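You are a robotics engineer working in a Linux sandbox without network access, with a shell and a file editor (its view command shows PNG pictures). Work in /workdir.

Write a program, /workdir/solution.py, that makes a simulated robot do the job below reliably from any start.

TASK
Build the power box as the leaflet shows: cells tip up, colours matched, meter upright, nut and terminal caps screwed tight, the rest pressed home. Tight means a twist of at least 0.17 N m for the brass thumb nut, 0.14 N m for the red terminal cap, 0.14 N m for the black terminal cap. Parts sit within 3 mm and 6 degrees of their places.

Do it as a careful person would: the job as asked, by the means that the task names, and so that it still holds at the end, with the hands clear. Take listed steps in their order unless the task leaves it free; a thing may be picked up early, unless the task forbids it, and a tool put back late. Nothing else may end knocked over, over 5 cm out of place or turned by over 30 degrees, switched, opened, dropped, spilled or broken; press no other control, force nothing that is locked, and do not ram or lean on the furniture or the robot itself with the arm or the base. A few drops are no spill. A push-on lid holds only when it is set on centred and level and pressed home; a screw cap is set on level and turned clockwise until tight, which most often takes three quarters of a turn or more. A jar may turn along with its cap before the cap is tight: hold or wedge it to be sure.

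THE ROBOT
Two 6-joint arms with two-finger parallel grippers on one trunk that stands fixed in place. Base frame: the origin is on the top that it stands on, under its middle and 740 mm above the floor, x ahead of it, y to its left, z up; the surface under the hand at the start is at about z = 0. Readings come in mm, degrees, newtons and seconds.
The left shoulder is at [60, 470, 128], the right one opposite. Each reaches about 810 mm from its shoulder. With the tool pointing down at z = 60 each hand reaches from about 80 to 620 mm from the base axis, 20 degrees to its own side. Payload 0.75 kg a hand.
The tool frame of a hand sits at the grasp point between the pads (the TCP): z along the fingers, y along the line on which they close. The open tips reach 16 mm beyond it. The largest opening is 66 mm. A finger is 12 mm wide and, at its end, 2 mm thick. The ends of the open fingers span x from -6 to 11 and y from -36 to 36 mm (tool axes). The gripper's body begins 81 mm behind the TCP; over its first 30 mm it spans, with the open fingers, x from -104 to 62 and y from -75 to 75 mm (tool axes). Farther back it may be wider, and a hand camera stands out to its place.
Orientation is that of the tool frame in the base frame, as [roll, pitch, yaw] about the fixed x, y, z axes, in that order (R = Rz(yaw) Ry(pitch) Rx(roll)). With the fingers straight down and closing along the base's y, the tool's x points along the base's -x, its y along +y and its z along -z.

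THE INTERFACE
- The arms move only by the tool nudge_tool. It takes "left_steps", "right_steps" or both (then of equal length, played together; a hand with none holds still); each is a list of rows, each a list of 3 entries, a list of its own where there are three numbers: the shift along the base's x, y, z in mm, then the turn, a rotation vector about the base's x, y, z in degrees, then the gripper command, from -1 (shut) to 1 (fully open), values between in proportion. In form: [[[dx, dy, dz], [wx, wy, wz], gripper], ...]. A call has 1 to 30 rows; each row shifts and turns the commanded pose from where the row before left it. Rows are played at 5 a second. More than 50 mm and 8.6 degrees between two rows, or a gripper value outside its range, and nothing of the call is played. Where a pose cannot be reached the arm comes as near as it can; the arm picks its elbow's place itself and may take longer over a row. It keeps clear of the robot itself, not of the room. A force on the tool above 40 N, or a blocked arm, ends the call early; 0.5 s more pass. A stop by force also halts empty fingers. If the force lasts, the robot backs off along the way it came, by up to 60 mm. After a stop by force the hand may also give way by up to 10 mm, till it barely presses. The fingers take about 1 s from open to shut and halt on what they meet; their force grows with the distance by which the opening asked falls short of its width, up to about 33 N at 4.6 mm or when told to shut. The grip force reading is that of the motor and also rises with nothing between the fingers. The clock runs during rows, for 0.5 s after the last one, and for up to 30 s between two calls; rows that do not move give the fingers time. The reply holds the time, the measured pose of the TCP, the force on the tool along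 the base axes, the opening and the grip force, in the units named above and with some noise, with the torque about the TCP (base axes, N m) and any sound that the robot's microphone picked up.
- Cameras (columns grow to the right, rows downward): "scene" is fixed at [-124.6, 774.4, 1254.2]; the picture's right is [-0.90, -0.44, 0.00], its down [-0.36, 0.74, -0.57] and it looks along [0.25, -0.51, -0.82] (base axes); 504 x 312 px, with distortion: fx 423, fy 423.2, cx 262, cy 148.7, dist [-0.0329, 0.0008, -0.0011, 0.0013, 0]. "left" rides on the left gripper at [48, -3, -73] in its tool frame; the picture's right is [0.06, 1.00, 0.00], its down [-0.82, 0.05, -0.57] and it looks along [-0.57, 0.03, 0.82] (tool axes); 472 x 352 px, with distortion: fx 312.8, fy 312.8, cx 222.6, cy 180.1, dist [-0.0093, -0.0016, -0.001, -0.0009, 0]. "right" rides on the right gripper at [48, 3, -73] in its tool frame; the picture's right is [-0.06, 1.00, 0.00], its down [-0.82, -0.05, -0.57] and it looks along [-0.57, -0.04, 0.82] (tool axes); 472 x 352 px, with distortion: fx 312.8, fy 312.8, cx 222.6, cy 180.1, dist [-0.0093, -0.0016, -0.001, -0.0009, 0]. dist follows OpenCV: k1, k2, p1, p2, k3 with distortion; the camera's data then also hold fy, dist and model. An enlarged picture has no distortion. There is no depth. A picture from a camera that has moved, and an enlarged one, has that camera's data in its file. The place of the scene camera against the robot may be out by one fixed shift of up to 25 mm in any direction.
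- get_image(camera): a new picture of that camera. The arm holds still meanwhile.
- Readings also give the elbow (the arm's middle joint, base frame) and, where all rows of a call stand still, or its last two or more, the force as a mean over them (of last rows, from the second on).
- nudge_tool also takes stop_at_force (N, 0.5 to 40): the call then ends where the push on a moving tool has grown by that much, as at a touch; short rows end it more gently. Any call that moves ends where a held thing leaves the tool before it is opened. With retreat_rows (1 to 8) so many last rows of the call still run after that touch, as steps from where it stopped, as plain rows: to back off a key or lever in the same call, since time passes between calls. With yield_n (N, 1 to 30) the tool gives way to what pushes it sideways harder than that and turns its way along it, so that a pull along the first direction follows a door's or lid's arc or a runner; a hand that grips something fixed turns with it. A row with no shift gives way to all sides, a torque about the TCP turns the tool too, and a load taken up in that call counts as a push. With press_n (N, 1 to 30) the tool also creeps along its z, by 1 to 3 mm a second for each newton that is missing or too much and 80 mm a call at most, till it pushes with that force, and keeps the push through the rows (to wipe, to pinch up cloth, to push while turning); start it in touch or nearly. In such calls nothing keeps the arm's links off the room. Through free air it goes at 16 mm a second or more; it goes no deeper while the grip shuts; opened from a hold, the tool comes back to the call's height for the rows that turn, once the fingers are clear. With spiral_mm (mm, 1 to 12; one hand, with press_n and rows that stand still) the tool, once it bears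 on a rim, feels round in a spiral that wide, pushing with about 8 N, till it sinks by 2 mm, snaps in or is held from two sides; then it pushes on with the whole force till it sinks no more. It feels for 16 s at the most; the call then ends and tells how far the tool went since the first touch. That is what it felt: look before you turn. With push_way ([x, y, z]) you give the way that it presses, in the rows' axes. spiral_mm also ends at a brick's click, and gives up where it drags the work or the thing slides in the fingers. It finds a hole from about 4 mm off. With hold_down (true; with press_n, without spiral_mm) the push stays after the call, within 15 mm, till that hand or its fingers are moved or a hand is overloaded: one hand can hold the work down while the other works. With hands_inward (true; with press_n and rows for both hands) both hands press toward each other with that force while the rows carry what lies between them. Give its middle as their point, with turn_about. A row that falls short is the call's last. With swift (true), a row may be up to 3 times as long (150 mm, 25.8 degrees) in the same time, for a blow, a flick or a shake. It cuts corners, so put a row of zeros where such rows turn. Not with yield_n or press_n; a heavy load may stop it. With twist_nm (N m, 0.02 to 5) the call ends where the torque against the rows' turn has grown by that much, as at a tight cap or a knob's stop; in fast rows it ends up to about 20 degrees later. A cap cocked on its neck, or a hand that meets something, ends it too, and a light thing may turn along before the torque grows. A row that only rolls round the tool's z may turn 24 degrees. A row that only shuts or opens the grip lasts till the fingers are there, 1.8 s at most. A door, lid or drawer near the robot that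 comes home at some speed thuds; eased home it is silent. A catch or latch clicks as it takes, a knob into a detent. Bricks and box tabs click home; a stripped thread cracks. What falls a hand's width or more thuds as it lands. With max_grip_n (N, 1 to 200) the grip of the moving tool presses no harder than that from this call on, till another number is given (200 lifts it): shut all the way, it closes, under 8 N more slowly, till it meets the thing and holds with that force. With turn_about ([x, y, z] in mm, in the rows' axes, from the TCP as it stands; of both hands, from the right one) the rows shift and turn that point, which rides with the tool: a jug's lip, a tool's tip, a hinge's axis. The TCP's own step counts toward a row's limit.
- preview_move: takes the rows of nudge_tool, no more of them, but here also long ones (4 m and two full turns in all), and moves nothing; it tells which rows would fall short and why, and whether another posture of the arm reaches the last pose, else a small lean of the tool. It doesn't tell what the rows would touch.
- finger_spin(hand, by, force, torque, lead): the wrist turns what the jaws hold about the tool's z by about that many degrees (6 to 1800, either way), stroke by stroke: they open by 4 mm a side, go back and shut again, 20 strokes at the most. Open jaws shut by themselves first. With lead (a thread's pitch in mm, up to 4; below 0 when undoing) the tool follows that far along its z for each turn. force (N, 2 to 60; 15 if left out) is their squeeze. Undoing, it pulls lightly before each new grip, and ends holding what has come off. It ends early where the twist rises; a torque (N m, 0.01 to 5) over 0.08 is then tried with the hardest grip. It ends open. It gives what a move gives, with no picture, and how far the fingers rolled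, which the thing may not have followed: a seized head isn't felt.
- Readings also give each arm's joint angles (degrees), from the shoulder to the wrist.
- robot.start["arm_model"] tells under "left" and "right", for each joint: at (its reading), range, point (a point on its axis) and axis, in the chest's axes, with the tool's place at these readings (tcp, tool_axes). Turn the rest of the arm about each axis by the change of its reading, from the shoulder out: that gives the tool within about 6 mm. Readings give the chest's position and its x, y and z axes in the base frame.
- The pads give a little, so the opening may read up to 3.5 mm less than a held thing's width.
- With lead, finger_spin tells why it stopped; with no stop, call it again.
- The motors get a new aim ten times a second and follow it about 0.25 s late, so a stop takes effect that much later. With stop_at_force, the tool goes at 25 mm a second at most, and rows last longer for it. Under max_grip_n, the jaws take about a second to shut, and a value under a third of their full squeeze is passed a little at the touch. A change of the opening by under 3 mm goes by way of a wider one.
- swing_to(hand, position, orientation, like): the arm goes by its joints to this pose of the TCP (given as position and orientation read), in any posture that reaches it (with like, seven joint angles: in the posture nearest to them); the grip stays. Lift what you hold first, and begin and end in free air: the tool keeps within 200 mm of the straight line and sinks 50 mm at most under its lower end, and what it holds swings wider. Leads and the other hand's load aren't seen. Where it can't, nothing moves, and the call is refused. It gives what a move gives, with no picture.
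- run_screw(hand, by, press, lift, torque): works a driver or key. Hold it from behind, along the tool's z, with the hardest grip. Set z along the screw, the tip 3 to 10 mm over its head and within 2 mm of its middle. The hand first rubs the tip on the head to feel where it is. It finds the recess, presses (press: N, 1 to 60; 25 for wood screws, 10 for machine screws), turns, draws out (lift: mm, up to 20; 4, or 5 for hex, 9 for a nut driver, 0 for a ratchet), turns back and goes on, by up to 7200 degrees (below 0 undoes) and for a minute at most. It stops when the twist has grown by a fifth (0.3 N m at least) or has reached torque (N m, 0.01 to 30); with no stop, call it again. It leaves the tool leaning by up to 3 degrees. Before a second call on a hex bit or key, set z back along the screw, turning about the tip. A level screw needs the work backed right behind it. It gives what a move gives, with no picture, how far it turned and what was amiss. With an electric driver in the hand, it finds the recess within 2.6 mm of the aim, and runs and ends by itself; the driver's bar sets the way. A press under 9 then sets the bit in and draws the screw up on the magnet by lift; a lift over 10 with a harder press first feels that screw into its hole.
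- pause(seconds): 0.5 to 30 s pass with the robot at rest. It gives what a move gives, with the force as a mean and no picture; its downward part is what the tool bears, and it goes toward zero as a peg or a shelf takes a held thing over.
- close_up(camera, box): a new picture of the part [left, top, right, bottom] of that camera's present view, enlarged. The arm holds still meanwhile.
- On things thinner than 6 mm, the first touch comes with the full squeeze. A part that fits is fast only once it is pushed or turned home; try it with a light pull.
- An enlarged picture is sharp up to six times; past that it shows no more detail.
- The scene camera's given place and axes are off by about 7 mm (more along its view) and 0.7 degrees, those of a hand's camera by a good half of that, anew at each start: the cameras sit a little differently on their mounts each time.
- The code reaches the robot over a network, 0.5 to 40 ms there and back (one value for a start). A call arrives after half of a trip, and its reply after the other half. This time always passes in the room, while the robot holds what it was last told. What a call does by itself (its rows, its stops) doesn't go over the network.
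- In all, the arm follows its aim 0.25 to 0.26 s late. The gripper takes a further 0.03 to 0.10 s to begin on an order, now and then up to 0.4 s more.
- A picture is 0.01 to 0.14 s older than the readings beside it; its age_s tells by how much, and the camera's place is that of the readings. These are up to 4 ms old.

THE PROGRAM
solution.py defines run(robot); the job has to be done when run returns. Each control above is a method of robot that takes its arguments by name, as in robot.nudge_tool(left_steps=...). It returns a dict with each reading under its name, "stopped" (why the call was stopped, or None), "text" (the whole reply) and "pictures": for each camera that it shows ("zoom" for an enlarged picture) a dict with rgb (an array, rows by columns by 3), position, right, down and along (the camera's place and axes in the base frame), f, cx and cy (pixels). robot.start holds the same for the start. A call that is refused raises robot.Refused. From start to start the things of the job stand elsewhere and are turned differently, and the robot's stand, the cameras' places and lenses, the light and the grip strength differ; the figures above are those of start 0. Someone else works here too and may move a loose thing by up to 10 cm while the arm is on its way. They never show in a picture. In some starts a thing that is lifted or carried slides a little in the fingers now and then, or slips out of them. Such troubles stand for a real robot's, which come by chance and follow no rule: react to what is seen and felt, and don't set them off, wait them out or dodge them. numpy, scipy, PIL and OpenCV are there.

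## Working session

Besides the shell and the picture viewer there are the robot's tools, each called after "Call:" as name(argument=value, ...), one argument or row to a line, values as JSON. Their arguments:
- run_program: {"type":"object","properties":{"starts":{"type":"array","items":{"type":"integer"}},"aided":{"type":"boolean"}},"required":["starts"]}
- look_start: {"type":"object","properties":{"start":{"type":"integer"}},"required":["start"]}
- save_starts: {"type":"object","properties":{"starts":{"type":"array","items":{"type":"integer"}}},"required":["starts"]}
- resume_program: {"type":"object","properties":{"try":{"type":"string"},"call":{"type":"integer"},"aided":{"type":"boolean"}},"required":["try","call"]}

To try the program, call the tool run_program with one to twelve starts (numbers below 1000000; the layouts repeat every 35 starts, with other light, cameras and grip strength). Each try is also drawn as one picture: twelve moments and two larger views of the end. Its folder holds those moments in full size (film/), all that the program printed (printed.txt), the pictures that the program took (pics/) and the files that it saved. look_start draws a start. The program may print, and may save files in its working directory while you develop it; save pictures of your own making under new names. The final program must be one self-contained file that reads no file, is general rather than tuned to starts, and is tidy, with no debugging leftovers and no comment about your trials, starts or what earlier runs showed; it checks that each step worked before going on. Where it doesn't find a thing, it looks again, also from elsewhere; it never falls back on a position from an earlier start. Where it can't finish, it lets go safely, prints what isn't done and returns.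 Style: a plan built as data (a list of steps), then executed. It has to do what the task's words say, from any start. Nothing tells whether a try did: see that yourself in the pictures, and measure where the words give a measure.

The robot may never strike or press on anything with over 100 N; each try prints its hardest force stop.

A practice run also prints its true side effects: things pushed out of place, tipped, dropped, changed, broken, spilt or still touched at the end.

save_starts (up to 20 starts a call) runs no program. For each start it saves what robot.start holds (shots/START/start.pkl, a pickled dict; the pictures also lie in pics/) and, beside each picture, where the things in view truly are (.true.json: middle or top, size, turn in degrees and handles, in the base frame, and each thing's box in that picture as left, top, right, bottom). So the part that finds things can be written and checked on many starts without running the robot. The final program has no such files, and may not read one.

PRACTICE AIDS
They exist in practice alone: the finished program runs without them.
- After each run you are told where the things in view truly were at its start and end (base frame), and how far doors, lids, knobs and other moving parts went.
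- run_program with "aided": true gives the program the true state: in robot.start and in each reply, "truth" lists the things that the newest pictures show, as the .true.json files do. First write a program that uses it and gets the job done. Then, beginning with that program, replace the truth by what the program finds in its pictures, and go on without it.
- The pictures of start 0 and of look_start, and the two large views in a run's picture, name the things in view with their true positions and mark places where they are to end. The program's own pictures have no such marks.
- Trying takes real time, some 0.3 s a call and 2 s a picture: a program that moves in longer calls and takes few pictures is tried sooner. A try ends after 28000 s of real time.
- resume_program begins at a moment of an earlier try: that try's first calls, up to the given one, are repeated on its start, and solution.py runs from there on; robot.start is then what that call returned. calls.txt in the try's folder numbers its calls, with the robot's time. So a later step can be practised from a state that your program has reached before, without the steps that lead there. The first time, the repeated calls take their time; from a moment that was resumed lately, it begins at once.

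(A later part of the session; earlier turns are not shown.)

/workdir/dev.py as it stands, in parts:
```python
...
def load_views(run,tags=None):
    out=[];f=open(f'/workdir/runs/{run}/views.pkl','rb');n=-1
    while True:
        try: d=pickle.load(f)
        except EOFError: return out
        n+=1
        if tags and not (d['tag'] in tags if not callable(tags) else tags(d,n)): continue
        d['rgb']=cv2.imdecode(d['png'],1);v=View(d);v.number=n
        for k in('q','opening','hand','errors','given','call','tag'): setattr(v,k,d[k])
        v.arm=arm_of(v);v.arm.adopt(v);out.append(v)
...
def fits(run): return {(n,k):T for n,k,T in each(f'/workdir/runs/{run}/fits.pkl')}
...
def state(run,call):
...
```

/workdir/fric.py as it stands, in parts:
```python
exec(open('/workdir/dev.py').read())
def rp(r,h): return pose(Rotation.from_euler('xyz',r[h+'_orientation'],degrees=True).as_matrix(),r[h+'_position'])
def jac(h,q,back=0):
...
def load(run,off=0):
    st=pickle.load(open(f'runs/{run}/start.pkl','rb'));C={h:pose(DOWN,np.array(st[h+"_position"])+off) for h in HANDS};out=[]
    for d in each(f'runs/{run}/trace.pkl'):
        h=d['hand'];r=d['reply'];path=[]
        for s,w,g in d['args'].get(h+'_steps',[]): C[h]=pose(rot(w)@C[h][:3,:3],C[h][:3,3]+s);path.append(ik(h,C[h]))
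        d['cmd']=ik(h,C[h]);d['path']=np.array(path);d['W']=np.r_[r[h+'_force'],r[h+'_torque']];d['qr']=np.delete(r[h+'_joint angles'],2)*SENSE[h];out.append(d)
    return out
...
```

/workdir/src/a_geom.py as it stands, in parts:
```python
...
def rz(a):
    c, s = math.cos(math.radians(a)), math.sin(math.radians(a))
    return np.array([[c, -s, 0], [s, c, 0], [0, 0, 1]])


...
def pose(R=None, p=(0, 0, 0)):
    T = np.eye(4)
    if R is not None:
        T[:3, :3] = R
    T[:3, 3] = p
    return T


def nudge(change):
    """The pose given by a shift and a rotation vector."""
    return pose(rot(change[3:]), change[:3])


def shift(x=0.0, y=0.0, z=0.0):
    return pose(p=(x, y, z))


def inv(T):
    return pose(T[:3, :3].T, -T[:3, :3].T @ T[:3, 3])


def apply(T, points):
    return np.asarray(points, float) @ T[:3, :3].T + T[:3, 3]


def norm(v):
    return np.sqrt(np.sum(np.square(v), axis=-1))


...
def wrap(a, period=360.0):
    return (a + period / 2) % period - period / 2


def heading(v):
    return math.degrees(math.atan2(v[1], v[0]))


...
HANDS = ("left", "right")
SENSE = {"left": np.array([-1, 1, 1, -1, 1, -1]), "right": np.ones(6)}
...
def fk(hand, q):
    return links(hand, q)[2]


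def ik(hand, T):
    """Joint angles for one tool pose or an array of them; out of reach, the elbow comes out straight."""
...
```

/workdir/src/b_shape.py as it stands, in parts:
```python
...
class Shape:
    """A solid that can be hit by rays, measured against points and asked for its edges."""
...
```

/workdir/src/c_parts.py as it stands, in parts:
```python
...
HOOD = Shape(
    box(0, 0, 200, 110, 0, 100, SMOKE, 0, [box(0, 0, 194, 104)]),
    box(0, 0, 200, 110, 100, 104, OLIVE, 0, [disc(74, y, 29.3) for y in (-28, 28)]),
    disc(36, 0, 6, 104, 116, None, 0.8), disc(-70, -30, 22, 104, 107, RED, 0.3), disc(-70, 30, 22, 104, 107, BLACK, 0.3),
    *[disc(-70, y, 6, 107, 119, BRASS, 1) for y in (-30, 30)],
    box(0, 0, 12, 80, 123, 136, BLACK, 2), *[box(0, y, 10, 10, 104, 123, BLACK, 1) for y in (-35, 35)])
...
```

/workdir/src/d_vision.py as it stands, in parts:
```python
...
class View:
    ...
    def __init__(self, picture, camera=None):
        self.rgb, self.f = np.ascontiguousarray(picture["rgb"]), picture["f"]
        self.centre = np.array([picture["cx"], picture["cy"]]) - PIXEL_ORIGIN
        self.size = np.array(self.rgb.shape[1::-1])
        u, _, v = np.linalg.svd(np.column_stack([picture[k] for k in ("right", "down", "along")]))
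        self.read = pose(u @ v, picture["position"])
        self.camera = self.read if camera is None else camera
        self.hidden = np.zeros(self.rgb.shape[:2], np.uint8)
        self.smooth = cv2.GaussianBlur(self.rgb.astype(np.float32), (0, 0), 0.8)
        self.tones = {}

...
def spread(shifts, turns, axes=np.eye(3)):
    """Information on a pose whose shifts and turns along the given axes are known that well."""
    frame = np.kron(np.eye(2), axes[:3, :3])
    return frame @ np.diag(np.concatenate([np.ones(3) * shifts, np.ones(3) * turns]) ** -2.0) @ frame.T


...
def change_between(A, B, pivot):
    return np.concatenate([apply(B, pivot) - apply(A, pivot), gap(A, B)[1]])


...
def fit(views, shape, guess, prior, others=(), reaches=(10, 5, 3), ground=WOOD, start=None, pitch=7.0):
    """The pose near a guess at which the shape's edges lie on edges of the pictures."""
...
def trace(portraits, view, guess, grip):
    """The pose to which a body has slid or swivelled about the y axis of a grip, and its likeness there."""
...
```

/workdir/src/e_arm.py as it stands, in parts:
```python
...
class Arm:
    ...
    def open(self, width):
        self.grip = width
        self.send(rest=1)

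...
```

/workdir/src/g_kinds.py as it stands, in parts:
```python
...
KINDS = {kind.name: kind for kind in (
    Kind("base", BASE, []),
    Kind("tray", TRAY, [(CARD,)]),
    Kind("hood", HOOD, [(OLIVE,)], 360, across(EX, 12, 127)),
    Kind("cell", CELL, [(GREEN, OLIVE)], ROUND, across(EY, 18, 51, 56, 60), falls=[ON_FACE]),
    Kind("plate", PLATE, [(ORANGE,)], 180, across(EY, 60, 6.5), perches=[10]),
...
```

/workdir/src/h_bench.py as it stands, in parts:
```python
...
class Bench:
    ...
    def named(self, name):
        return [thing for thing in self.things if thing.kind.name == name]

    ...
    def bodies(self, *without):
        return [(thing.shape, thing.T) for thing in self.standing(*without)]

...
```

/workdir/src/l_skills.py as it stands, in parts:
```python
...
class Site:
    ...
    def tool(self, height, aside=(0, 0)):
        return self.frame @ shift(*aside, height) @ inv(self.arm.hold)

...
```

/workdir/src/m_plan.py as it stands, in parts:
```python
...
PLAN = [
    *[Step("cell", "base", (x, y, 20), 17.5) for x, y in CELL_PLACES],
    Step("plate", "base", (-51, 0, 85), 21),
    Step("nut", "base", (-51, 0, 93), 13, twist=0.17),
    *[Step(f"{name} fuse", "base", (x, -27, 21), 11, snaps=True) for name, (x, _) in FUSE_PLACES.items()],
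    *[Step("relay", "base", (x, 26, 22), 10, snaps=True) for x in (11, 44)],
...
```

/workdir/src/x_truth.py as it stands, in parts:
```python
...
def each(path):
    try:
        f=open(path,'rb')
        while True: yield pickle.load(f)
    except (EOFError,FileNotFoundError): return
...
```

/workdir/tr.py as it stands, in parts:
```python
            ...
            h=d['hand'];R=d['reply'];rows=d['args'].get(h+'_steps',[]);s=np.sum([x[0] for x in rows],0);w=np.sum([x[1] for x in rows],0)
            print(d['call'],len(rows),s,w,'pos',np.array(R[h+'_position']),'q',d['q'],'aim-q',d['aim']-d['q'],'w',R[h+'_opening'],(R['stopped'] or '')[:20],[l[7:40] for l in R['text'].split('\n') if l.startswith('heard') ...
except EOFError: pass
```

View /tmp/a.png

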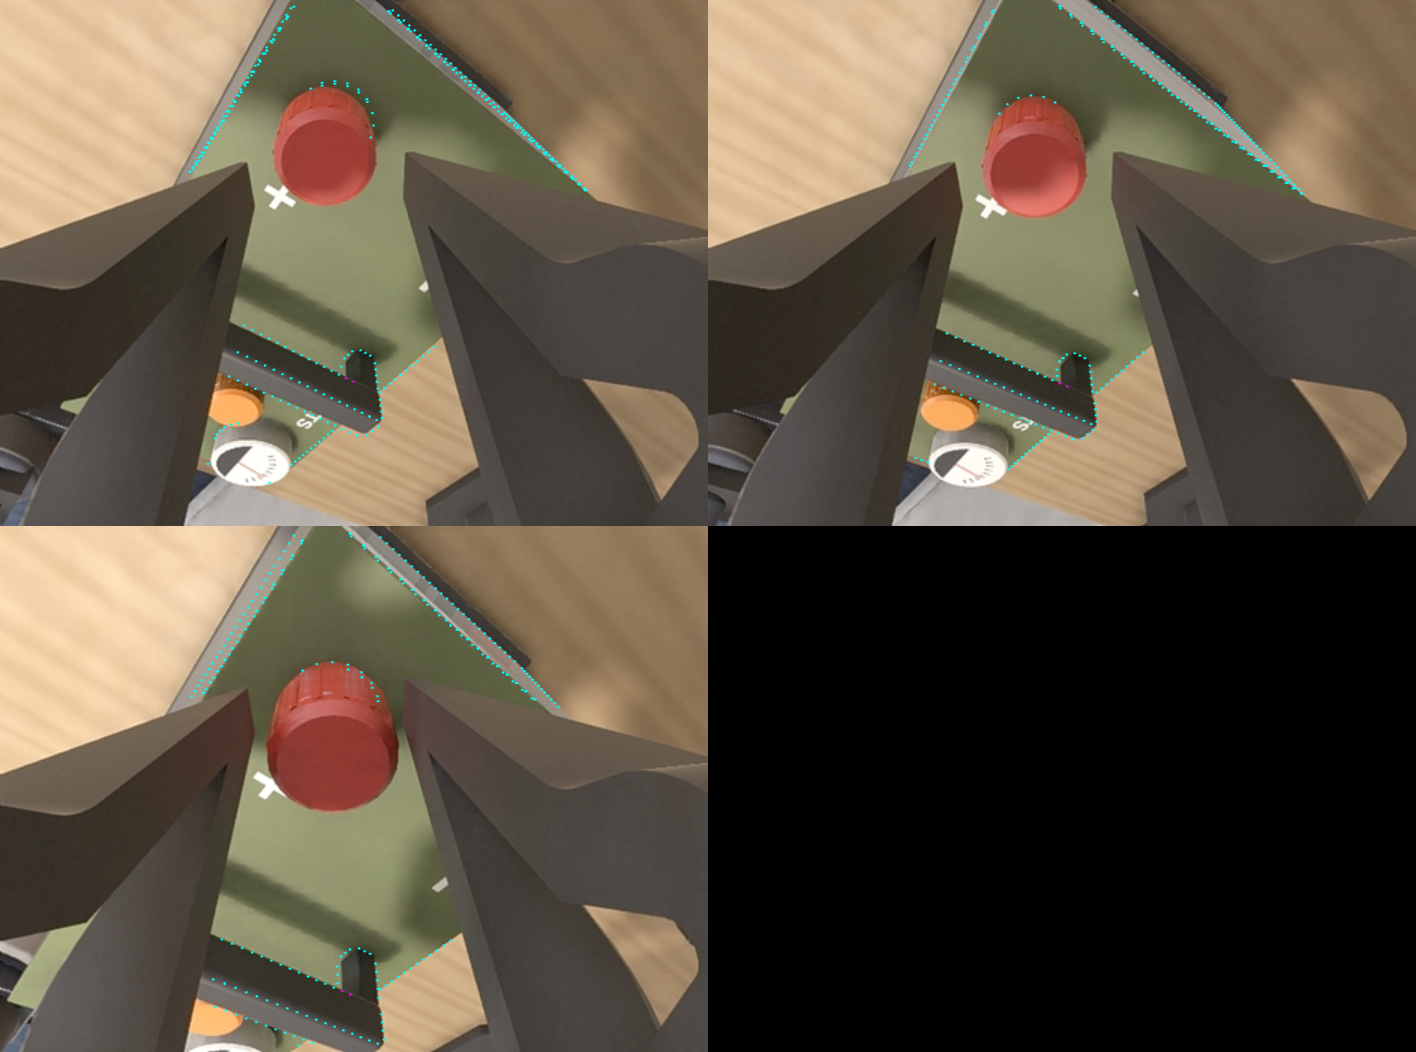

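```bash
cd /workdir && cat > sg2.py <<'EOF'
exec(open('/workdir/dev.py').read())
LID=Shape(*HOOD.prisms[1:]);SKIRT=Shape(HOOD.prisms[0])
def level(T,place,z):
    R=rz(heading(T[:,0]));p=apply(T,place)-R@place;return pose(R,[*p[:2],z])
P=spread((3,3,1),(.3,.3,1.5))
def old(v,T,place,o): return fit([v],HOOD,T,P,o)
def lev(v,T,place,o): return fit([v],HOOD,level(T,place,12),P,o)
def lid(v,T,place,o): return fit([v],LID,level(T,place,12),P,o+[(SKIRT,T)])
def lid2(v,T,place,o): return fit([v],LID,level(T,place,12),P,o)
def lid3(v,T,place,o): return fit([v],LID,level(T,place,12),P,[b for b in o if apply(b[1],b[0].middle)[2]>110])
VAR=[old,lid,lid2,lid3];R={f:[] for f in VAR}
for s in sys.argv[1:]:
    run=f'026_start{s}';F=fits(run);log=open(f'runs/{run}/log.txt').read()
    ns=[int(n) for n in re.findall(r'sight view (\d+)',log) if (int(n),'hood') in F][:70];gs=[int(n) for n in re.findall(r'gauge view (\d+)',log)]
    held={d['call']:d['held'] for d in each(f'runs/{run}/trace.pkl')};S=list(each(f'runs/{run}/states.pkl'));cur={};hold=None;seq={f:{} for f in VAR}
    for v in load_views(run,lambda d,n:n in ns or n in gs and ns[0]<n<ns[-1]):
        h=held[max(c for c in held if c<v.call)];st=[d for d in S if d['calls']<v.call][-1]['step']
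        if st>19: continue
        step=PLAN[st]
        if v.number in gs: hold=(h,inv(v.arm.tool)@F[v.number,h]);continue
        B=state(run,v.call-1);c=B.named('hood')[0]
        for f in VAR:
            T=cur.get(f,F[ns[0],'hood']);c.T=T;o=B.bodies(c)
            if h and hold and hold[0]==h: o+=[(KINDS[h].shape,v.arm.tool@hold[1])]
            elif not h: o+=[(KINDS[step.part].shape,T@shift(*step.place))]
            r=f(v,T,np.array(step.place),o)
            if r.score>.3 and r.count>40: cur[f]=r.T
            seq[f].setdefault(st,[]).append([r.score,r.count,*apply(r.T,step.place),heading(r.T[:,0]),v.number])
    for f in VAR:
        d=np.vstack([np.column_stack([a[1:,:2],np.diff(a[:,2:6],axis=0),a[1:,6]]) for a in map(np.array,seq[f].values())]);d[:,5]=wrap(d[:,5]);R[f].append(d)
        e=norm(d[:,2:4]);print(s,f.__name__,len(d),'score',np.percentile(d[:,0],[0,10,50]),'count',d[:,1].min(),'xy',np.percentile(e,[50,90,100]),'z',np.percentile(abs(d[:,4]),[90,100]),'yaw',np.percentile(abs(d[:,5]),[90,100]),int(d[e.argmax(),6]))
EOF
(./py sg2.py 0 1 5 > /tmp/o1 & ./py sg2.py 6 7 8 > /tmp/o2; wait; cat /tmp/o1 /tmp/o2); sed -n '/^class Outline/,/^def spread/p' src/d_vision.py
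```

```text
0 old 34 score [0.44 0.51 0.64] count 43.0 xy [0.33 1.1  1.53] z [0.64 1.53] yaw [0.42 1.07] 480
0 lid 34 score [0.49 0.54 0.67] count 65.0 xy [0.35 1.13 2.31] z [0.76 1.4 ] yaw [0.43 1.1 ] 410
0 lid2 34 score [0.5  0.57 0.68] count 65.0 xy [0.34 1.   2.29] z [0.75 1.26] yaw [0.43 1.11] 410
0 lid3 34 score [0.48 0.57 0.68] count 65.0 xy [0.33 1.09 2.29] z [0.88 1.39] yaw [0.46 1.11] 410
1 old 38 score [0.22 0.5  0.67] count 26.0 xy [0.32 1.24 2.99] z [1.   1.78] yaw [0.9  1.76] 419
1 lid 38 score [0.22 0.55 0.67] count 40.0 xy [0.3  0.98 2.48] z [0.7  2.07] yaw [0.54 2.09] 396
1 lid2 38 score [0.22 0.58 0.68] count 40.0 xy [0.29 0.82 2.5 ] z [0.78 1.9 ] yaw [0.63 2.03] 396
1 lid3 38 score [0.22 0.57 0.68] count 40.0 xy [0.27 0.82 2.48] z [0.7  1.02] yaw [0.42 2.06] 396
5 old 38 score [0.3  0.43 0.57] count 45.0 xy [0.43 1.03 3.72] z [0.66 1.36] yaw [0.53 2.2 ] 453
5 lid 38 score [0.34 0.46 0.57] count 64.0 xy [0.44 1.18 4.4 ] z [0.86 1.37] yaw [0.51 2.66] 453
5 lid2 38 score [0.35 0.47 0.57] count 64.0 xy [0.5  1.09 4.42] z [1.01 1.35] yaw [0.56 2.68] 453
5 lid3 38 score [0.35 0.48 0.59] count 65.0 xy [0.46 1.44 5.89] z [1.01 1.4 ] yaw [0.6  3.22] 440
6 old 58 score [0.34 0.49 0.63] count 30.0 xy [0.31 1.21 2.56] z [0.96 2.17] yaw [0.6 1.2] 422
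6 lid 58 score [0.36 0.51 0.62] count 29.0 xy [0.3  1.03 2.58] z [0.79 2.42] yaw [0.62 1.14] 422
6 lid2 58 score [0.36 0.53 0.62] count 29.0 xy [0.28 1.27 2.95] z [0.83 2.04] yaw [0.62 1.82] 504
6 lid3 58 score [0.35 0.52 0.63] count 29.0 xy [0.29 1.12 2.95] z [1.02 2.01] yaw [0.61 2.09] 504
7 old 36 score [0.35 0.46 0.61] count 25.0 xy [0.42 2.2  5.26] z [0.89 1.05] yaw [0.59 1.38] 490
7 lid 36 score [0.34 0.46 0.59] count 37.0 xy [0.44 2.1  5.03] z [0.97 1.95] yaw [0.42 1.24] 490
7 lid2 36 score [0.35 0.47 0.6 ] count 37.0 xy [0.45 2.11 4.92] z [1.02 1.87] yaw [0.49 1.22] 490
7 lid3 36 score [0.3  0.48 0.6 ] count 36.0 xy [0.41 1.87 2.73] z [1.02 1.88] yaw [0.82 1.34] 544
8 old 37 score [0.25 0.35 0.62] count 50.0 xy [0.41 1.39 1.84] z [0.62 1.24] yaw [0.57 1.24] 378
8 lid 37 score [0.28 0.36 0.63] count 70.0 xy [0.39 1.37 1.67] z [0.67 1.31] yaw [0.57 1.13] 333
8 lid2 37 score [0.28 0.36 0.64] count 70.0 xy [0.4  1.17 1.96] z [0.68 1.44] yaw [0.52 0.74] 378
8 lid3 37 score [0.28 0.36 0.6 ] count 76.0 xy [0.41 1.32 1.96] z [0.65 1.58] yaw [0.69 1.59] 378
class Outline:
    """Edge points of one body in one view, with the change of tone that is expected across each."""

    def __init__(self, view, points, ways, step, T):
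        keep = view.shows(view.project(apply(T, points)))
        self.view, self.points, self.ways, step = view, points[keep], ways[keep], step[keep]
        self.signed, coloured = norm(step) > 0.2, norm(step[:, 1:]) > 0.35
        self.stress = np.where(coloured[:, None], [0.5, 1, 1], 1).astype(np.float32)[:, None]
        self.step = np.where(self.signed[:, None], unit(step * self.stress[:, 0]), 0.0).astype(np.float32)
        self.weight = np.where(self.signed, np.where(coloured, 1.5, 1.0), np.where(np.isnan(step[:, 0]), 1.0, 0.3))

    def pixels(self, T):
        """Pixel and unit normal of each point."""
        at = self.view.project(apply(T, self.points))
        along = unit(self.view.project(apply(T, self.points + 0.1 * self.ways)) - at)
        return at, np.column_stack([-along[:, 1], along[:, 0]])

    def strength(self, slope, blur):
        """How well slopes of tone (points by places by 3) look like these edges, as a step of tone."""
        slope = slope * self.stress
        size = norm(slope) + 1e-6
        along = np.maximum(np.sum(slope * self.step[:, None], -1), 0)
        return np.where(self.signed[:, None], along * np.minimum(1.5 * along / size, 1), size) * 2.5 * math.hypot(blur, 1.2)

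    def seek(self, T, reach):
        """Up to three edges near each point: their offsets along its normal and their worth from 0 to 1."""
        at, normal = self.pixels(T)
        offsets = np.arange(-reach - 2, reach + 3.0)
        grid = at[:, None] + normal[:, None] * offsets[:, None]
        side = normal[:, None, ::-1] * [1.6, -1.6]
        smooth = self.view.smooth
        rgb = (sample(smooth, grid) + sample(smooth, grid + side) + sample(smooth, grid - side)) / 3
        level = cv2.blur(rgb, (9, 1), borderType=cv2.BORDER_REPLICATE) + 12
        change = (rgb[:, 2:] - rgb[:, :-2]) / 2
        strength = self.strength(change / level[:, 1:-1] @ TONE_AXES.T, 0.8)
        steep = norm(change @ TONE_AXES.T)
        left, mid, right = steep[:, :-2], steep[:, 1:-1], steep[:, 2:]
        worth = np.where((mid >= left) & (mid > right), strength[:, 1:-1] ** 2, 0)
        worth = worth / (worth + 0.22 ** 2)
        place = offsets[2:-2] + 0.5 * (right - left) / np.maximum(2 * mid - left - right, 1e-6)
        best = np.argsort(-worth, axis=1)[:, :3]
        return at, normal, np.take_along_axis(place, best, 1), np.take_along_axis(worth, best, 1)

    def slide(self, T, reach):
        """The shift in the picture, up to reach pixels, under which the edges fit best, and how well."""
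        at, normal = self.pixels(T)
        stride = max(1.5, reach / 14)
        blur = 1.2 if stride < 2.5 else 2.5
        steps = np.arange(-reach, reach + 0.1, stride)
        shifts = np.stack(np.meshgrid(steps, steps), -1).reshape(-1, 2)
        grid, image = at[:, None] + shifts, self.view.tone(blur)
        slope = (sample(image, grid + normal[:, None]) - sample(image, grid - normal[:, None])) / 2
        worth = self.strength(slope, blur) ** 2
        score = self.weight @ (worth / (worth + 0.4 ** 2)) / self.weight.sum()
        best = np.argmax(score * (1 - 0.1 * (norm(shifts) / reach) ** 2))
        return shifts[best], score[best]


Fit = namedtuple("Fit", "T score count information")


def spread(shifts, turns, axes=np.eye(3)):
```

```bash
cd /workdir && Q=1 W=200 ./rng 026_11 1351 1378; echo; Q=1 X='TRUTH|sink|travel|sight' W=150 ./rng 026_4 935 1125 | grep -v survey; grep -E 'TRUTH relay' runs/026_start4/log.txt | awk '$1>935' | cut -c1-100 | sed -E 's/ +/ /g'
```

```text
1351 INSPECT outlet view 467 0.8 215 [-0.3 -0.2 -0.1 | -0.8 0.3 -0.2]
1351 ===== 17 meter
1351 route meter 40 [('right', '[251.0 -261.4 36.0 | 179.1 9.7 -57.2]', '[388.4 -80.0 137.1 | -179.7 8.7 -125.4]')]
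1351 travel right [ 41.17 -6.43 129.1 8.21 56. -90.11] level 100 0 slack 8.45
1353 locate meter view 468 0.5 1.0 known 0.64 best meter 0.56 [ -0.83 -1.84 -1.45 3.85 -1.07 150.31] [249.5 -263.3 -0.6 | 0.9 -1.6 123.3]
1353 route meter 41 [('right', '[250.5 -264.1 34.6 | -178.4 8.1 93.5]', '[388.4 -80.0 137.1 | -179.7 8.7 -125.4]')]
1353 travel right [ 52.82 -1.25 123.22 -7.86 63.57 139.28] level 0 0 slack 12.0
1355 locate meter view 469 0.75 1.0 known 0.64 best meter 0.81 [ 0.45 0.12 0.54 -3.66 -2.18 -150.73] [250.2 -263.8 -0.1 | -2.1 -0.7 -27.4]
1355 route meter 40 [('right', '[250.3 -262.2 35.1 | 178.5 7.4 -57.6]', '[388.4 -80.0 137.1 | -179.7 8.7 -125.4]')]
1355 travel right [ 43.01 -6.04 128.57 5.52 56.49 -86.36] level 0 0 slack 12.0
1357 locate meter view 470 0.5 1.0 known 0.81 best meter 0.56 [ -0.34 0.65 0.75 4.1 1.19 157.2 ] [249.5 -262.3 0.7 | 0.4 -2.4 129.8]
1357 route meter 41 [('right', '[250.7 -263.6 35.8 | -178.4 7.1 100.0]', '[388.4 -80.0 137.1 | -179.7 8.7 -125.4]')]
1357 travel right [ 52.88 -2.19 123.94 -7.95 62.63 132.93] level 0 0 slack 12.0
1359 locate meter view 471 0.75 1.0 known 0.81 best meter 0.81 [ 0.36 -0.79 -1.09 -3.47 -2.4 -156.82] [250.4 -264.1 -0.4 | -2.5 -1.6 -27.0]
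1359 route meter 40 [('right', '[250.1 -262.1 34.7 | 178.6 6.4 -57.2]', '[388.4 -80.0 137.1 | -179.7 8.7 -125.4]')]
1359 travel right [ 43.88 -6. 128.49 4.39 56.44 -85.3 ] level 0 0 slack 12.0
1361 locate meter view 472 0.51 1.0 known 0.81 best meter 0.57 [ -0.1 0.7 1.04 -1.97 6.54 155.96] [250.5 -263.2 0.6 | 0.3 2.5 129.1]
1361 route meter 41 [('right', '[249.7 -262.2 35.8 | 179.0 11.3 98.9]', '[388.4 -80.0 137.1 | -179.7 8.7 -125.4]')]
1361 travel right [ 56.83 -1.03 123.17 -12.55 64.05 139.89] level 0 0 slack 12.0
1363 locate meter view 473 0.74 1.0 known 0.81 best meter 0.8 [ 0.07 -0.41 -0.96 1.85 -5.13 -156.29] [250.3 -263.6 -0.4 | -1.8 -0.9 -27.3]
1363 route meter 40 [('right', '[250.2 -262.2 34.8 | 178.9 7.4 -57.5]', '[388.4 -80.0 137.1 | -179.7 8.7 -125.4]')]
1363 travel right [ 43.08 -6.31 128.91 5.52 56.03 -86.5 ] level 0 0 slack 12.0
1365 locate meter view 474 0.51 1.0 known 0.81 best meter 0.57 [ -0.09 0.27 0.7 -0.8 5.88 155.48] [250.3 -263.5 0.3 | 1.1 2.3 128.3]
1365 route meter 41 [('right', '[250.0 -262.2 35.5 | 179.8 11.5 98.3]', '[388.4 -80.0 137.1 | -179.7 8.7 -125.4]')]
1365 travel right [ 56.36 -0.32 122.4 -11.96 64.89 139.81] level 0 0 slack 12.0
1367 locate meter view 475 0.73 1.0 known 0.81 best meter 0.79 [ -0.09 -0.43 -0.5 0.7 -6.03 -155.49] [250.1 -263.8 -0.2 | -1.9 -0.9 -27.3]
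1367 route meter 40 [('right', '[250.0 -262.3 35.0 | 178.8 7.3 -57.5]', '[388.4 -80.0 137.1 | -179.7 8.7 -125.4]')]
1367 travel right [ 43.13 -6.28 128.84 5.43 56.18 -86.36] level 0 0 slack 12.0
1369 locate meter view 476 0.51 1.0 known 0.81 best meter 0.57 [ 0.26 0.52 0.79 -1.5 5.65 164.09] [250.6 -263.3 0.6 | 0.7 2.2 136.9]
1369 TROUBLE no good hold of the meter was got
1370 travel right [ 73.85 -9.15 102.05 -37.16 102.14 -70.07] level 0 0 slack 12.0
1372 travel right [ 22.94 -2.87 96.94 -2.92 108.29 -63.31] level 0 0 slack 12.0
1374 travel right [ 75.6 20.41 74.39 -43.6 110.5 -106.98] level 0 0 slack 12.0
1376 STUDY meter view 477 0.71 1.0 known 0.81 best meter 0.71 [ -0.36 0.69 -0.5 0.02 -3.71 -164.49] [249.7 -262.3 0.1 | -1.4 0.7 -27.7]
1376 route meter 40 [('right', '[250.4 -261.5 35.3 | 178.4 8.9 -57.9]', '[388.4 -80.0 137.1 | -179.7 8.7 -125.4]')]
1376 travel right [ 41.78 -6.01 128.7 7.39 56.47 -88.37] level 0 0 slack 12.0
1378 locate meter view 480 0.51 1.0 known 0.81 best meter 0.57 [ -0.15 -0.34 -0.1 5.47 -1.43 157.34] [249.4 -262.0 0.0 | 0.3 -2.9 129.7]
1378 route meter 41 [('right', '[250.7 -263.5 35.2 | -178.3 6.6 100.0]', '[388.4 -80.0 137.1 | -179.7 8.7 -125.4]')]
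1378 travel right [ 52.5 -2.28 124.14 -7.46 62.28 132.36] level 0 0 slack 12.0

935 INSPECT relay view 312 0.68 189 [-0.2 -0.1 -0.8 | 0.1 -0.1 0.0]
935 ===== 12 relay
935 route relay 60 [('left', '[450.6 111.6 42.2 | -179.7 17.7 162.6]', '[366.7 -61.6 65.4 | -179.9 17.9 91.6]')]
938 locate relay view 313 0.8 1.0 known 0.79 best relay 0.86 [-0.54 -2.73 -1.06 0.24 -0.02 -0.6 ] [451.7 108.3 -1.9 | 0.3 0.0 71.9]
942 between view 314 0.71 1.0 [-0.19 0.57 0.08 0.05 0.37 0.31]
943 gripped 23.9 of 25
948 gauge view 317 0.86 [ 0.75 0.08 0.21 -0.06 -0.33 0. ]
951 gauge view 318 0.88 [ 0.83 -1.04 -0.08 0. 0.5 -0.12]
955 over [1.5 1.4 22.1 | 0.2 -0.3 0.2] [0. 0.] 8.8
959 SUNK relay 0 0.83 [-0.8 -0.2 9.2 | -0.2 -0.3 0.6]
961 gauge view 320 0.92 [ 0.5 -0.58 -0.04 -0.06 0.17 -0.13]
964 over [2.5 1.0 26.7 | 1.0 -2.4 -0.3] [0.5 0. ] 8.8
968 SUNK relay 1 1.51 [-2.7 -1.5 8.5 | -0.3 -0.4 -0.4]
969 pushed 4.0 [-2.8 -1.5 8.4 | -0.1 -0.3 -0.1] 4.05
970 pushed 7.5 [-3.0 -1.6 8.3 | 0.1 -0.3 0.0] 9.35
972 gauge view 322 0.68 [ 0.42 -0.79 -0. -0.06 -0.33 0.25]
973 entered [-3.8 -2.0 8.5 | 0.4 -0.7 -0.2] []
975 gauge view 324 0.81 [ 0.67 -0.92 0. 0.06 -0.5 -0.25]
984 over [0.5 1.5 19.9 | 0.9 -3.3 0.4] [0.5 0. ] 8.8
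988 SUNK relay 2 2.33 [-1.0 1.1 7.7 | 0.2 -2.0 0.3]
989 pushed 4.0 [-2.8 0.1 7.4 | -0.1 -0.3 -0.1] 6.93
990 pushed 7.5 [-2.8 0.0 7.2 | -0.1 -0.3 -0.1] 11.76
992 gauge view 326 0.68 [ 0.92 -1.04 -0.04 0. 0.17 0.25]
993 entered [-3.8 -0.5 7.6 | 0.3 -0.1 -0.1] []
995 gauge view 328 0.83 [ 0.67 -1.08 0. -0. -0.5 0.12]
1004 over [0.8 0.6 20.7 | 0.9 -2.7 0.1] [0.5 0. ] 8.8
1008 SUNK relay 3 2.95 [-3.0 -2.1 7.0 | -0.1 -1.5 0.2]
1009 pushed 4.0 [-3.8 -4.3 7.3 | -0.0 -0.5 -0.2] 0.12
1010 pushed 7.5 [-3.7 -4.4 7.1 | -0.1 -0.4 -0.2] 6.87
1012 gauge view 330 0.63 [ 0.83 -0.79 -0.33 0.12 0.67 0. ]
1013 entered [-4.3 -4.1 8.6 | 0.0 0.2 -0.4] []
1015 gauge view 332 0.83 [ 0.75 -0.75 -0.08 0.06 -0.83 -0. ]
1018 over [3.2 1.5 32.2 | 1.6 -2.9 0.5] [0.5 0. ] 8.8
1022 SUNK relay 4 3.49 [-2.8 -2.5 6.5 | -0.3 -0.2 0.4]
1023 pushed 4.0 [-2.8 -2.8 6.4 | -0.1 -0.3 0.3] -0.54
1024 pushed 7.5 [-2.8 -2.9 6.1 | 0.1 -0.4 -0.1] 4.97
1026 gauge view 334 0.66 [ 0.5 -0.79 -0.17 0.19 -0.33 -0.13]
1027 entered [-3.4 -3.9 8.8 | -0.1 -1.0 -0.2] []
1029 gauge view 336 0.81 [ 0.67 -0.79 -0.04 0. -0.67 0.12]
1038 over [1.7 1.1 33.9 | 1.6 -4.2 0.2] [0.5 0. ] 8.8
1041 SUNK relay 5 3.92 [-1.3 -2.1 6.1 | -0.0 -2.7 0.0]
1042 pushed 4.0 [-1.9 -2.2 5.8 | 0.0 -0.7 0.1] 4.79
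1043 pushed 7.5 [-1.9 -2.5 5.6 | -0.1 -0.6 -0.0] 12.05
1044 pushed 11.0 [-1.8 -2.6 5.5 | 0.0 -0.5 0.0] 14.18
1045 pushed 14.5 [-1.6 -2.9 5.2 | 0.0 -0.4 0.0] 19.1
1047 gauge view 338 0.71 [ 0.42 -0.58 0.12 0.06 -1.5 0.38]
1048 entered [0.6 -2.0 10.0 | 0.5 -2.3 0.0] []
1050 gauge view 340 0.8 [ 0.67 -1.08 -0.21 0.06 0.5 0. ]
1059 over [3.1 1.0 23.1 | 1.3 -3.0 0.4] [0.5 0. ] 8.8
1061 SUNK relay 6 5.13 [0.3 -0.6 4.9 | 0.5 -1.6 0.2]
1062 pushed 4.0 [0.0 -0.8 4.5 | 0.4 -0.4 0.3] 5.73
1063 pushed 7.5 [0.1 -0.9 4.3 | 0.3 -0.3 0.2] 9.79
1064 pushed 11.0 [0.1 -0.8 4.2 | 0.3 -0.3 0.2] 15.61
1065 pushed 14.5 [-0.2 -1.0 4.1 | 0.2 -0.2 0.1] 16.55
1067 gauge view 342 0.65 [ 0.75 -0.96 0. 0.06 -0.67 0.38]
1068 entered [-0.6 -0.7 4.5 | 0.4 -1.1 -0.2] []
1072 INSPECT relay view 345 0.21 174 [-1.0 -0.8 3.8 | -3.2 3.0 -2.5]
1079 STUDY relay view 346 0.13 0.01 known 1.0 best relay 0.06 [ 0.61 -4.92 -9.79 -18.08 5.19 0.74] [366.1 -74.1 13.2 | -6.1 -18.2 -86.7]
1079 TROUBLE the relay is not where it was seen
1121 STUDY relay view 379 0.44 1.0 known 0.51 best relay 0.44 [ 3. 1.64 -9.32 0.76 -0.46 -1.21] [496.7 -65.3 -9.4 | -1.4 -0.6 6.3]
1121 TROUBLE the relay is not where it was seen
 955 966.6 TRUTH relay [-0.54 0.25 22.95] yaw 1.0 tilt 1 [45.0, 81.0] carrier [342.0, -23.0, 53.
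 964 974.5 TRUTH relay [-0.54 0.25 27.95] yaw 1.0 tilt 3 [49.0, 87.0] carrier [342.0, -23.0, 53.
 973 982.0 TRUTH relay [-5.57 -1.67 9.95] yaw 1.0 tilt 1 [32.0, 68.0] carrier [342.0, -23.0, 53.
 984 990.1 TRUTH relay [-4.53 0.32 21.95] yaw 1.0 tilt 3 [43.0, 81.0] carrier [342.0, -23.0, 53.
 993 997.0 TRUTH relay [-6.55 -0.65 9.95] yaw 1.0 tilt 0 [32.0, 68.0] carrier [342.0, -23.0, 53.
1004 1005.1 TRUTH relay [-4.55 -0.68 22.95] yaw 1.0 tilt 2 [45.0, 82.0] carrier [342.0, -23.0, 53.
1013 1012.7 TRUTH relay [-7.62 -4.63 11.95] yaw 1.0 tilt 0 [34.0, 70.0] carrier [342.0, -23.0, 53.
1018 1016.7 TRUTH relay [-33.55 -0.18 -0.05] yaw 91.0 tilt 1 [22.0, 59.0] carrier [342.0, -23.0,
1027 1024.2 TRUTH relay [-8.6 -3.61 12.95] yaw 1.0 tilt 0 [35.0, 71.0] carrier [342.0, -23.0, 53.
1038 1032.3 TRUTH relay [-33.55 -0.18 -0.05] yaw 91.0 tilt 1 [22.0, 59.0] carrier [342.0, -23.0,
1048 1040.6 TRUTH relay [-6.59 -2.65 13.95] yaw 2.0 tilt 1 [36.0, 73.0] carrier [342.0, -23.0, 53.
1059 1048.9 TRUTH relay [-5.55 -0.67 27.95] yaw 2.0 tilt 1 [49.0, 86.0] carrier [342.0, -23.0, 53.
1068 1056.3 TRUTH relay [-7.57 -1.63 9.95] yaw 2.0 tilt 2 [32.0, 69.0] carrier [342.0, -23.0, 53.
1072 1059.6 TRUTH relay [-33.55 -0.18 -0.05] yaw 91.0 tilt 2 [22.0, 59.0] carrier [342.0, -23.0,
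```

```bash
cd /workdir && Q=1 W=150 ./rng 026_4 935 1072 | grep sight; cat > /tmp/t.py <<'EOF'
exec(open('/workdir/dev.py').read())
for s in (0,1,2,4,5):
    run=f'026_start{s}';TR={d['call']:d for d in each(f'runs/{run}/trace.pkl') if d['call']<1100};D={h:[] for h in HANDS}
    for d in each(f'runs/{run}/views.pkl'):
        if d['call']>1100: break
        t=TR.get(d['call']-1)
        if t and t['hand']==d['hand']:
            D[d['hand']].append(change_between(np.eye(4),inv(fk(d['hand'],t['q']))@fk(d['hand'],d['q']),np.zeros(3)))
    for h in D: print(s,h,len(D[h]),np.median(D[h],0),np.std(D[h],0))
EOF
./py /tmp/t.py; sed -n '/^def links/,$p' src/a_geom.py
```

```text
945 sight view 315 0.81 324 [ 0.48 -0.77 -0.31 -0.46 -0.07 -0.12] [340.1 -21.0 -0.3 | -0.1 -0.3 -88.6]
947 sight view 316 0.69 261 [-0.51 -0.14 -0.17 0.12 0.02 -0.1 ] [339.6 -21.0 -0.3 | -0.1 -0.2 -88.7]
952 sight view 319 0.71 305 [ 0.21 -0.01 -0.13 0.06 0.09 0.13] [339.7 -21.1 -0.4 | -0.2 -0.1 -88.5]
962 sight view 321 0.7 320 [ 0.05 -0.11 0.18 0.12 -0.08 -0.14] [339.9 -21.1 -0.1 | -0.1 -0.0 -88.7]
973 sight view 323 0.71 127 [-0.29 -0.09 -0.1 -0.07 0.12 0.13] [339.4 -21.3 -0.2 | -0.2 -0.1 -88.5]
976 sight view 325 0.72 196 [ 0.08 0.23 0.19 0. -0.09 -0.03] [339.6 -21.0 -0.1 | -0.1 -0.1 -88.6]
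993 sight view 327 0.75 142 [-0.07 0.1 -0.36 -0.02 0.08 -0.02] [339.5 -20.9 -0.4 | -0.2 -0.1 -88.6]
996 sight view 329 0.72 163 [ 0.05 -0.08 0.2 0.1 -0.07 -0.03] [339.6 -20.9 -0.2 | -0.1 -0.0 -88.6]
1013 sight view 331 0.72 128 [ 0.02 -0.12 -0.09 -0.14 0.12 0.05] [339.5 -21.1 -0.3 | -0.2 -0.1 -88.6]
1016 sight view 333 0.69 224 [ 0.47 0.21 0.04 -0.09 -0.04 0.01] [340.0 -21.0 -0.4 | -0.2 -0.2 -88.6]
1027 sight view 335 0.7 132 [-0.65 -0.13 0.03 0.07 0. -0.02] [339.4 -21.1 -0.3 | -0.2 -0.2 -88.6]
1030 sight view 337 0.67 208 [ 0.28 0.09 0.01 0.02 -0.06 -0.03] [339.7 -20.9 -0.3 | -0.1 -0.1 -88.6]
1048 sight view 339 0.68 181 [-0.16 -0.04 0.03 0.05 -0.01 0.01] [339.5 -21.0 -0.2 | -0.1 -0.1 -88.6]
1051 sight view 341 0.65 218 [ 0.17 0.34 0.03 -0.13 0.06 0.03] [339.7 -20.7 -0.3 | -0.2 -0.2 -88.6]
1068 sight view 343 0.68 153 [-0.22 -0.04 -0.19 0.14 -0.04 0.03] [339.5 -20.7 -0.4 | -0.1 -0.1 -88.5]
1071 sight view 344 0.72 331 [ 0.43 0.41 0.34 -0.23 -0.06 0.14] [339.8 -20.4 -0.2 | -0.1 -0.3 -88.4]
0 left 127 [-0.46 -0.46 -0.11  0.03 -0.09 -0.04] [0.35 0.32 0.22 0.05 0.04 0.04]
0 right 84 [ 0.18  0.1  -0.01 -0.1  -0.05 -0.04] [0.35 0.34 0.21 0.05 0.05 0.04]
1 left 122 [-0.21  0.73 -0.07 -0.1  -0.07  0.05] [0.43 0.41 0.18 0.05 0.06 0.03]
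1 right 88 [ 0.08 -0.6   0.18 -0.02 -0.02  0.01] [0.27 0.31 0.23 0.05 0.06 0.04]
2 left 142 [-1.06 -1.07  0.33 -0.01  0.01 -0.02] [0.5  0.46 0.23 0.03 0.03 0.03]
2 right 36 [0.82 0.43 0.15 0.   0.03 0.01] [0.54 0.52 0.36 0.04 0.03 0.03]
4 left 118 [ 0.51 -0.92 -0.04  0.06 -0.01  0.04] [0.62 0.54 0.24 0.07 0.07 0.04]
4 right 66 [-0.11  0.53 -0.37  0.07 -0.03  0.07] [0.45 0.43 0.22 0.07 0.07 0.04]
5 left 112 [-0.55  0.59 -0.06 -0.   -0.02  0.03] [0.45 0.42 0.29 0.05 0.03 0.03]
5 right 97 [ 0.82 -0.37  0.04 -0.02  0.01 -0.01] [0.42 0.45 0.27 0.04 0.03 0.04]
def links(hand, q):
    """Elbow, wrist and tool pose at the given joint angles."""
    R = rz(q[0])
    elbow = SHOULDER[hand] + R @ ry(q[1] + ELBOW_BEND)[:, 2] * UPPER_ARM
    R = R @ ry(q[1] + q[2])
    wrist = elbow + R[:, 2] * FOREARM
    R = R @ rz(q[3]) @ ry(q[4]) @ rz(q[5])
    return elbow, wrist, pose(R, wrist + R[:, 2] * HAND_LENGTH)


def fk(hand, q):
    return links(hand, q)[2]


def ik(hand, T):
    """Joint angles for one tool pose or an array of them; out of reach, the elbow comes out straight."""
    w = T[..., :3, 3] - HAND_LENGTH * T[..., :3, 2] - SHOULDER[hand]
    reach = norm(w)
    inner = np.arccos(np.clip((UPPER_ARM ** 2 + reach ** 2 - FOREARM ** 2) / (2 * UPPER_ARM * reach), -1, 1))
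    bend = np.arccos(np.clip((reach ** 2 - UPPER_ARM ** 2 - FOREARM ** 2) / (2 * UPPER_ARM * FOREARM), -1, 1))
    waist, upper = np.arctan2(w[..., 1], w[..., 0]), np.arccos(w[..., 2] / reach) - inner
    c, s, cf, sf = (f(a)[..., None] for a in (waist, upper + bend) for f in (np.cos, np.sin))
    out, y = c * T[..., 0, :3] + s * T[..., 1, :3], c * T[..., 1, :3] - s * T[..., 0, :3]
    x, z = cf * out - sf * T[..., 2, :3], sf * out + cf * T[..., 2, :3]
    wrist = np.arctan2(y[..., 2], x[..., 2]), np.arccos(np.clip(z[..., 2], -1, 1)), np.arctan2(z[..., 1], -z[..., 0])
    return np.degrees(np.stack([waist, upper, bend, *wrist], -1)) + [0, -ELBOW_BEND, ELBOW_BEND, 0, 0, 0]


def trunk_room(tools):
    """How far tool poses keep from what the robot guards as its own body."""
    balls = HAND_BALLS[:, :3] @ tools[..., :3, :3].swapaxes(-1, -2) + tools[..., None, :3, 3]
    ways = np.maximum(balls[..., None, :] - TRUNK_POSTS[:, :3], [-np.inf, -np.inf, 0])
    return (norm(ways) - HAND_BALLS[:, 3:] - TRUNK_POSTS[:, 3]).min((-1, -2))
```

```bash
cd /workdir && cat > /tmp/t.py <<'EOF'
exec(open('/workdir/dev.py').read())
for s in (0,1,2,4,5):
    run=f'026_start{s}';TR={d['call']:d for d in each(f'runs/{run}/trace.pkl') if d['call']<1100};D={h:[] for h in HANDS}
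    for d in each(f'runs/{run}/views.pkl'):
        if d['call']>1100: break
        t=TR.get(d['call']-1)
        if t and t['hand']==d['hand']:
            h=d['hand'];R=t['reply'];T=pose(Rotation.from_euler('xyz',R[h+'_orientation'],degrees=True).as_matrix(),R[h+'_position'])
            C=pose(np.column_stack([d['right'],d['down'],d['along']]),d['position']);D[h].append((T,C,d['given'],np.delete(R[h+'_joint angles'],2)*SENSE[h]))
    for h in D:
        G=D[h][0][2]
        def res(x): return np.array([change_between(nudge(x[:6])@T@nudge(x[6:])@G,C,np.zeros(3)) for T,C,_,_ in D[h]])
        r=least_squares(lambda x:(res(x)*[1,1,1,3,3,3]).ravel(),np.zeros(12),loss='soft_l1',f_scale=.2)
        dq=np.array([ik(h,T)-q for T,C,_,q in D[h]])
        print(s,h,'base',r.x[:6],'mount',r.x[6:],'res',np.median(abs(res(r.x)),0),'dq',np.median(dq,0),np.std(dq,0))
EOF
./py /tmp/t.py; sed -n '/^class View/,/^def render/p' src/d_vision.py
```

```text
0 left base [-0.52  0.01  0.04 -0.02  0.02  0.01] mount [-0.71 -0.23 -0.14  0.02 -0.09 -0.02] res [0.1  0.11 0.13 0.03 0.03 0.02] dq [ 0.01 -0.03  0.02 -0.   -0.   -0.05] [0.03 0.06 0.08 0.06 0.07 0.06]
0 right base [ 0.15 -0.58  0.01 -0.02  0.02  0.01] mount [-0.18  0.3  -0.02 -0.08 -0.06 -0.03] res [0.12 0.1  0.09 0.02 0.03 0.02] dq [-0.   -0.03  0.02  0.   -0.02  0.04] [0.04 0.05 0.08 0.06 0.06 0.07]
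1 left base [ 0.14 -0.75  0.13 -0.05  0.02  0.01] mount [ 0.12  0.65 -0.17 -0.11 -0.04  0.06] res [0.1  0.12 0.09 0.03 0.02 0.02] dq [-0.01 -0.03  0.01 -0.01 -0.01 -0.05] [0.04 0.06 0.08 0.06 0.07 0.05]
1 right base [ 0.11  0.34 -0.08 -0.03  0.02  0.  ] mount [ 0.31 -0.57  0.01 -0.02 -0.05  0.02] res [0.12 0.13 0.12 0.03 0.03 0.03] dq [-0.   -0.02  0.01  0.01 -0.01  0.02] [0.04 0.05 0.07 0.08 0.06 0.09]
2 left base [-0.74  0.29 -0.19  0.01  0.    0.  ] mount [-1.02 -0.47  0.23 -0.01 -0.   -0.01] res [0.11 0.09 0.11 0.02 0.02 0.03] dq [ 0.   -0.02  0.   -0.02  0.01 -0.04] [0.04 0.05 0.08 0.05 0.07 0.05]
2 right base [ 0.54 -0.6  -0.16  0.01 -0.02 -0.  ] mount [ 0.5   0.5   0.05  0.    0.03 -0.  ] res [0.14 0.09 0.12 0.02 0.02 0.02] dq [-0.01  0.01 -0.01  0.    0.02  0.04] [0.04 0.05 0.07 0.06 0.07 0.06]
4 left base [ 0.02  0.93 -0.25  0.05 -0.01  0.01] mount [-0.05 -0.97 -0.09  0.07 -0.05  0.05] res [0.12 0.11 0.13 0.04 0.03 0.03] dq [ 0.   -0.02  0.   -0.01 -0.   -0.05] [0.04 0.06 0.09 0.06 0.07 0.05]
4 right base [-0.52 -0.51 -0.12  0.04 -0.01  0.02] mount [-0.52  0.14 -0.35  0.07  0.01  0.08] res [0.14 0.11 0.14 0.03 0.02 0.02] dq [-0.01 -0.01 -0.    0.01  0.    0.06] [0.04 0.06 0.09 0.1  0.08 0.11]
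5 left base [-0.4  -0.57 -0.19  0.    0.01  0.02] mount [-0.45  0.64 -0.33 -0.01 -0.02  0.05] res [0.14 0.1  0.11 0.02 0.03 0.03] dq [-0.01 -0.03  0.02 -0.    0.   -0.05] [0.04 0.06 0.07 0.05 0.06 0.07]
5 right base [ 0.6   0.01 -0.12  0.01  0.    0.03] mount [ 0.91 -0.02 -0.14 -0.02  0.02  0.02] res [0.09 0.1  0.13 0.02 0.02 0.03] dq [-0.   -0.03  0.02  0.02 -0.01  0.03] [0.04 0.05 0.07 0.07 0.06 0.08]
class View:
    """One picture without distortion, its camera's pose, and a mask of what the fingers hide."""

    def __init__(self, picture, camera=None):
        self.rgb, self.f = np.ascontiguousarray(picture["rgb"]), picture["f"]
        self.centre = np.array([picture["cx"], picture["cy"]]) - PIXEL_ORIGIN
        self.size = np.array(self.rgb.shape[1::-1])
        u, _, v = np.linalg.svd(np.column_stack([picture[k] for k in ("right", "down", "along")]))
        self.read = pose(u @ v, picture["position"])
        self.camera = self.read if camera is None else camera
        self.hidden = np.zeros(self.rgb.shape[:2], np.uint8)
        self.smooth = cv2.GaussianBlur(self.rgb.astype(np.float32), (0, 0), 0.8)
        self.tones = {}

    def tone(self, blur):
        if blur not in self.tones:
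            self.tones[blur] = tone(cv2.GaussianBlur(self.rgb.astype(np.float32), (0, 0), blur))
        return self.tones[blur]

    def placed(self, camera, masked=True):
        """The same picture with its camera's pose given in another frame."""
        other = copy.copy(self)
        other.camera, other.hidden = camera, self.hidden * masked
        return other

    def project(self, points):
        local = apply(inv(self.camera), points)
        return local[..., :2] / np.maximum(local[..., 2:], 1.0) * self.f + self.centre

    def rays(self, pixels):
        flat = (np.asarray(pixels, float) - self.centre) / self.f
        return np.concatenate([flat, np.ones_like(flat[..., :1])], -1) @ self.camera[:3, :3].T

    def on_level(self, pixels, z):
        """Where the pixels' rays meet the level plane at height z."""
        rays, eye = self.rays(pixels), self.camera[:3, 3]
        return eye + rays * ((z - eye[2]) / np.minimum(rays[..., 2:], -1e-3))

    def shows(self, pixels, border=3):
        u, v = np.clip(np.round(pixels), 0, self.size - 1).astype(int).T
        return np.all((pixels > border) & (pixels < self.size - 1 - border), axis=-1) & (self.hidden[v, u] == 0)

    def scale(self, point):
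        """Pixels for each mm at a point."""
        return self.f / max(apply(inv(self.camera), point)[2], 20.0)


def square(centre, half, stride=1.0):
    steps = np.arange(-half, half + 1) * stride
    return np.dstack(np.meshgrid(steps, steps)) + centre


def sample(image, pixels):
    return cv2.remap(image, pixels.astype(np.float32), None, cv2.INTER_LINEAR, borderMode=cv2.BORDER_REPLICATE)


def render(bodies, eye, rays):
```

```bash
cd /workdir && cat > /tmp/t.py <<'EOF'
exec(open('/workdir/dev.py').read())
for s in (0,1,4,7):
    run=f'026_start{s}';TR={d['call']:d for d in each(f'runs/{run}/trace.pkl') if d['call']<1400};D={h:[] for h in HANDS}
    for d in each(f'runs/{run}/views.pkl'):
        if d['call']>=1400: break
        t=TR[max(c for c in TR if c<d['call'])]
        if t and t['hand']==d['hand']:
            h=d['hand'];R=t['reply'];T=pose(Rotation.from_euler('xyz',R[h+'_orientation'],degrees=True).as_matrix(),R[h+'_position'])
            C=pose(np.column_stack([d['right'],d['down'],d['along']]),d['position']);D[h].append((T,C,d['given'],d['call']))
    for h in D:
        G=D[h][0][2]
        def res(x): return np.array([change_between(nudge(x[:6])@T@nudge(x[6:])@G,C,np.array([0,0,95])) for T,C,_,_ in D[h]])
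        r=least_squares(lambda x:(res(x)*[1,1,1,3,3,3]).ravel(),np.zeros(12),loss='soft_l1',f_scale=.2)
        e=norm(res(r.x)[:,:3]);print(s,h,np.percentile(e,[50,90,97,100]),[(D[h][i][3],round(e[i],1)) for i in np.argsort(-e)[:4]])
EOF
./py /tmp/t.py; ls runs/026_start0/pics | head -4; cat runs/026_start0/pics/$(ls runs/026_start0/pics | grep json | sed -n 20p)
```

```text
0 left [0.26 0.49 0.72 1.17] [(111, np.float64(1.2)), (110, np.float64(1.2)), (475, np.float64(1.1)), (109, np.float64(1.0))]
0 right [0.27 0.56 0.76 0.98] [(1223, np.float64(1.0)), (1151, np.float64(1.0)), (1037, np.float64(0.9)), (1171, np.float64(0.9))]
1 left [0.28 0.52 1.08 1.52] [(51, np.float64(1.5)), (52, np.float64(1.5)), (54, np.float64(1.4)), (53, np.float64(1.4))]
1 right [0.28 0.48 0.67 2.19] [(1003, np.float64(2.2)), (976, np.float64(1.3)), (1075, np.float64(1.3)), (1215, np.float64(1.2))]
4 left [0.34 0.9  1.26 1.86] [(1027, np.float64(1.9)), (1048, np.float64(1.6)), (365, np.float64(1.5)), (1348, np.float64(1.4))]
4 right [0.34 0.65 0.86 1.55] [(1110, np.float64(1.6)), (1399, np.float64(1.4)), (1398, np.float64(1.3)), (1397, np.float64(1.2))]
7 left [0.27 0.51 0.59 0.87] [(138, np.float64(0.9)), (137, np.float64(0.7)), (52, np.float64(0.7)), (135, np.float64(0.6))]
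7 right [0.26 0.46 0.77 1.87] [(803, np.float64(1.9)), (1252, np.float64(1.3)), (398, np.float64(1.3)), (848, np.float64(1.1))]
000_left.json
000_left.png
000_right.json
000_right.png
{"position": [254.3, 79.6, 317.2], "right": [0.9366, -0.1773, 0.3024], "down": [-0.2679, -0.9184, 0.2912], "along": [0.2261, -0.3537, -0.9076], "f": 469.9, "cx": 177.3, "cy": 205.4, "age_s": 0.069}
```

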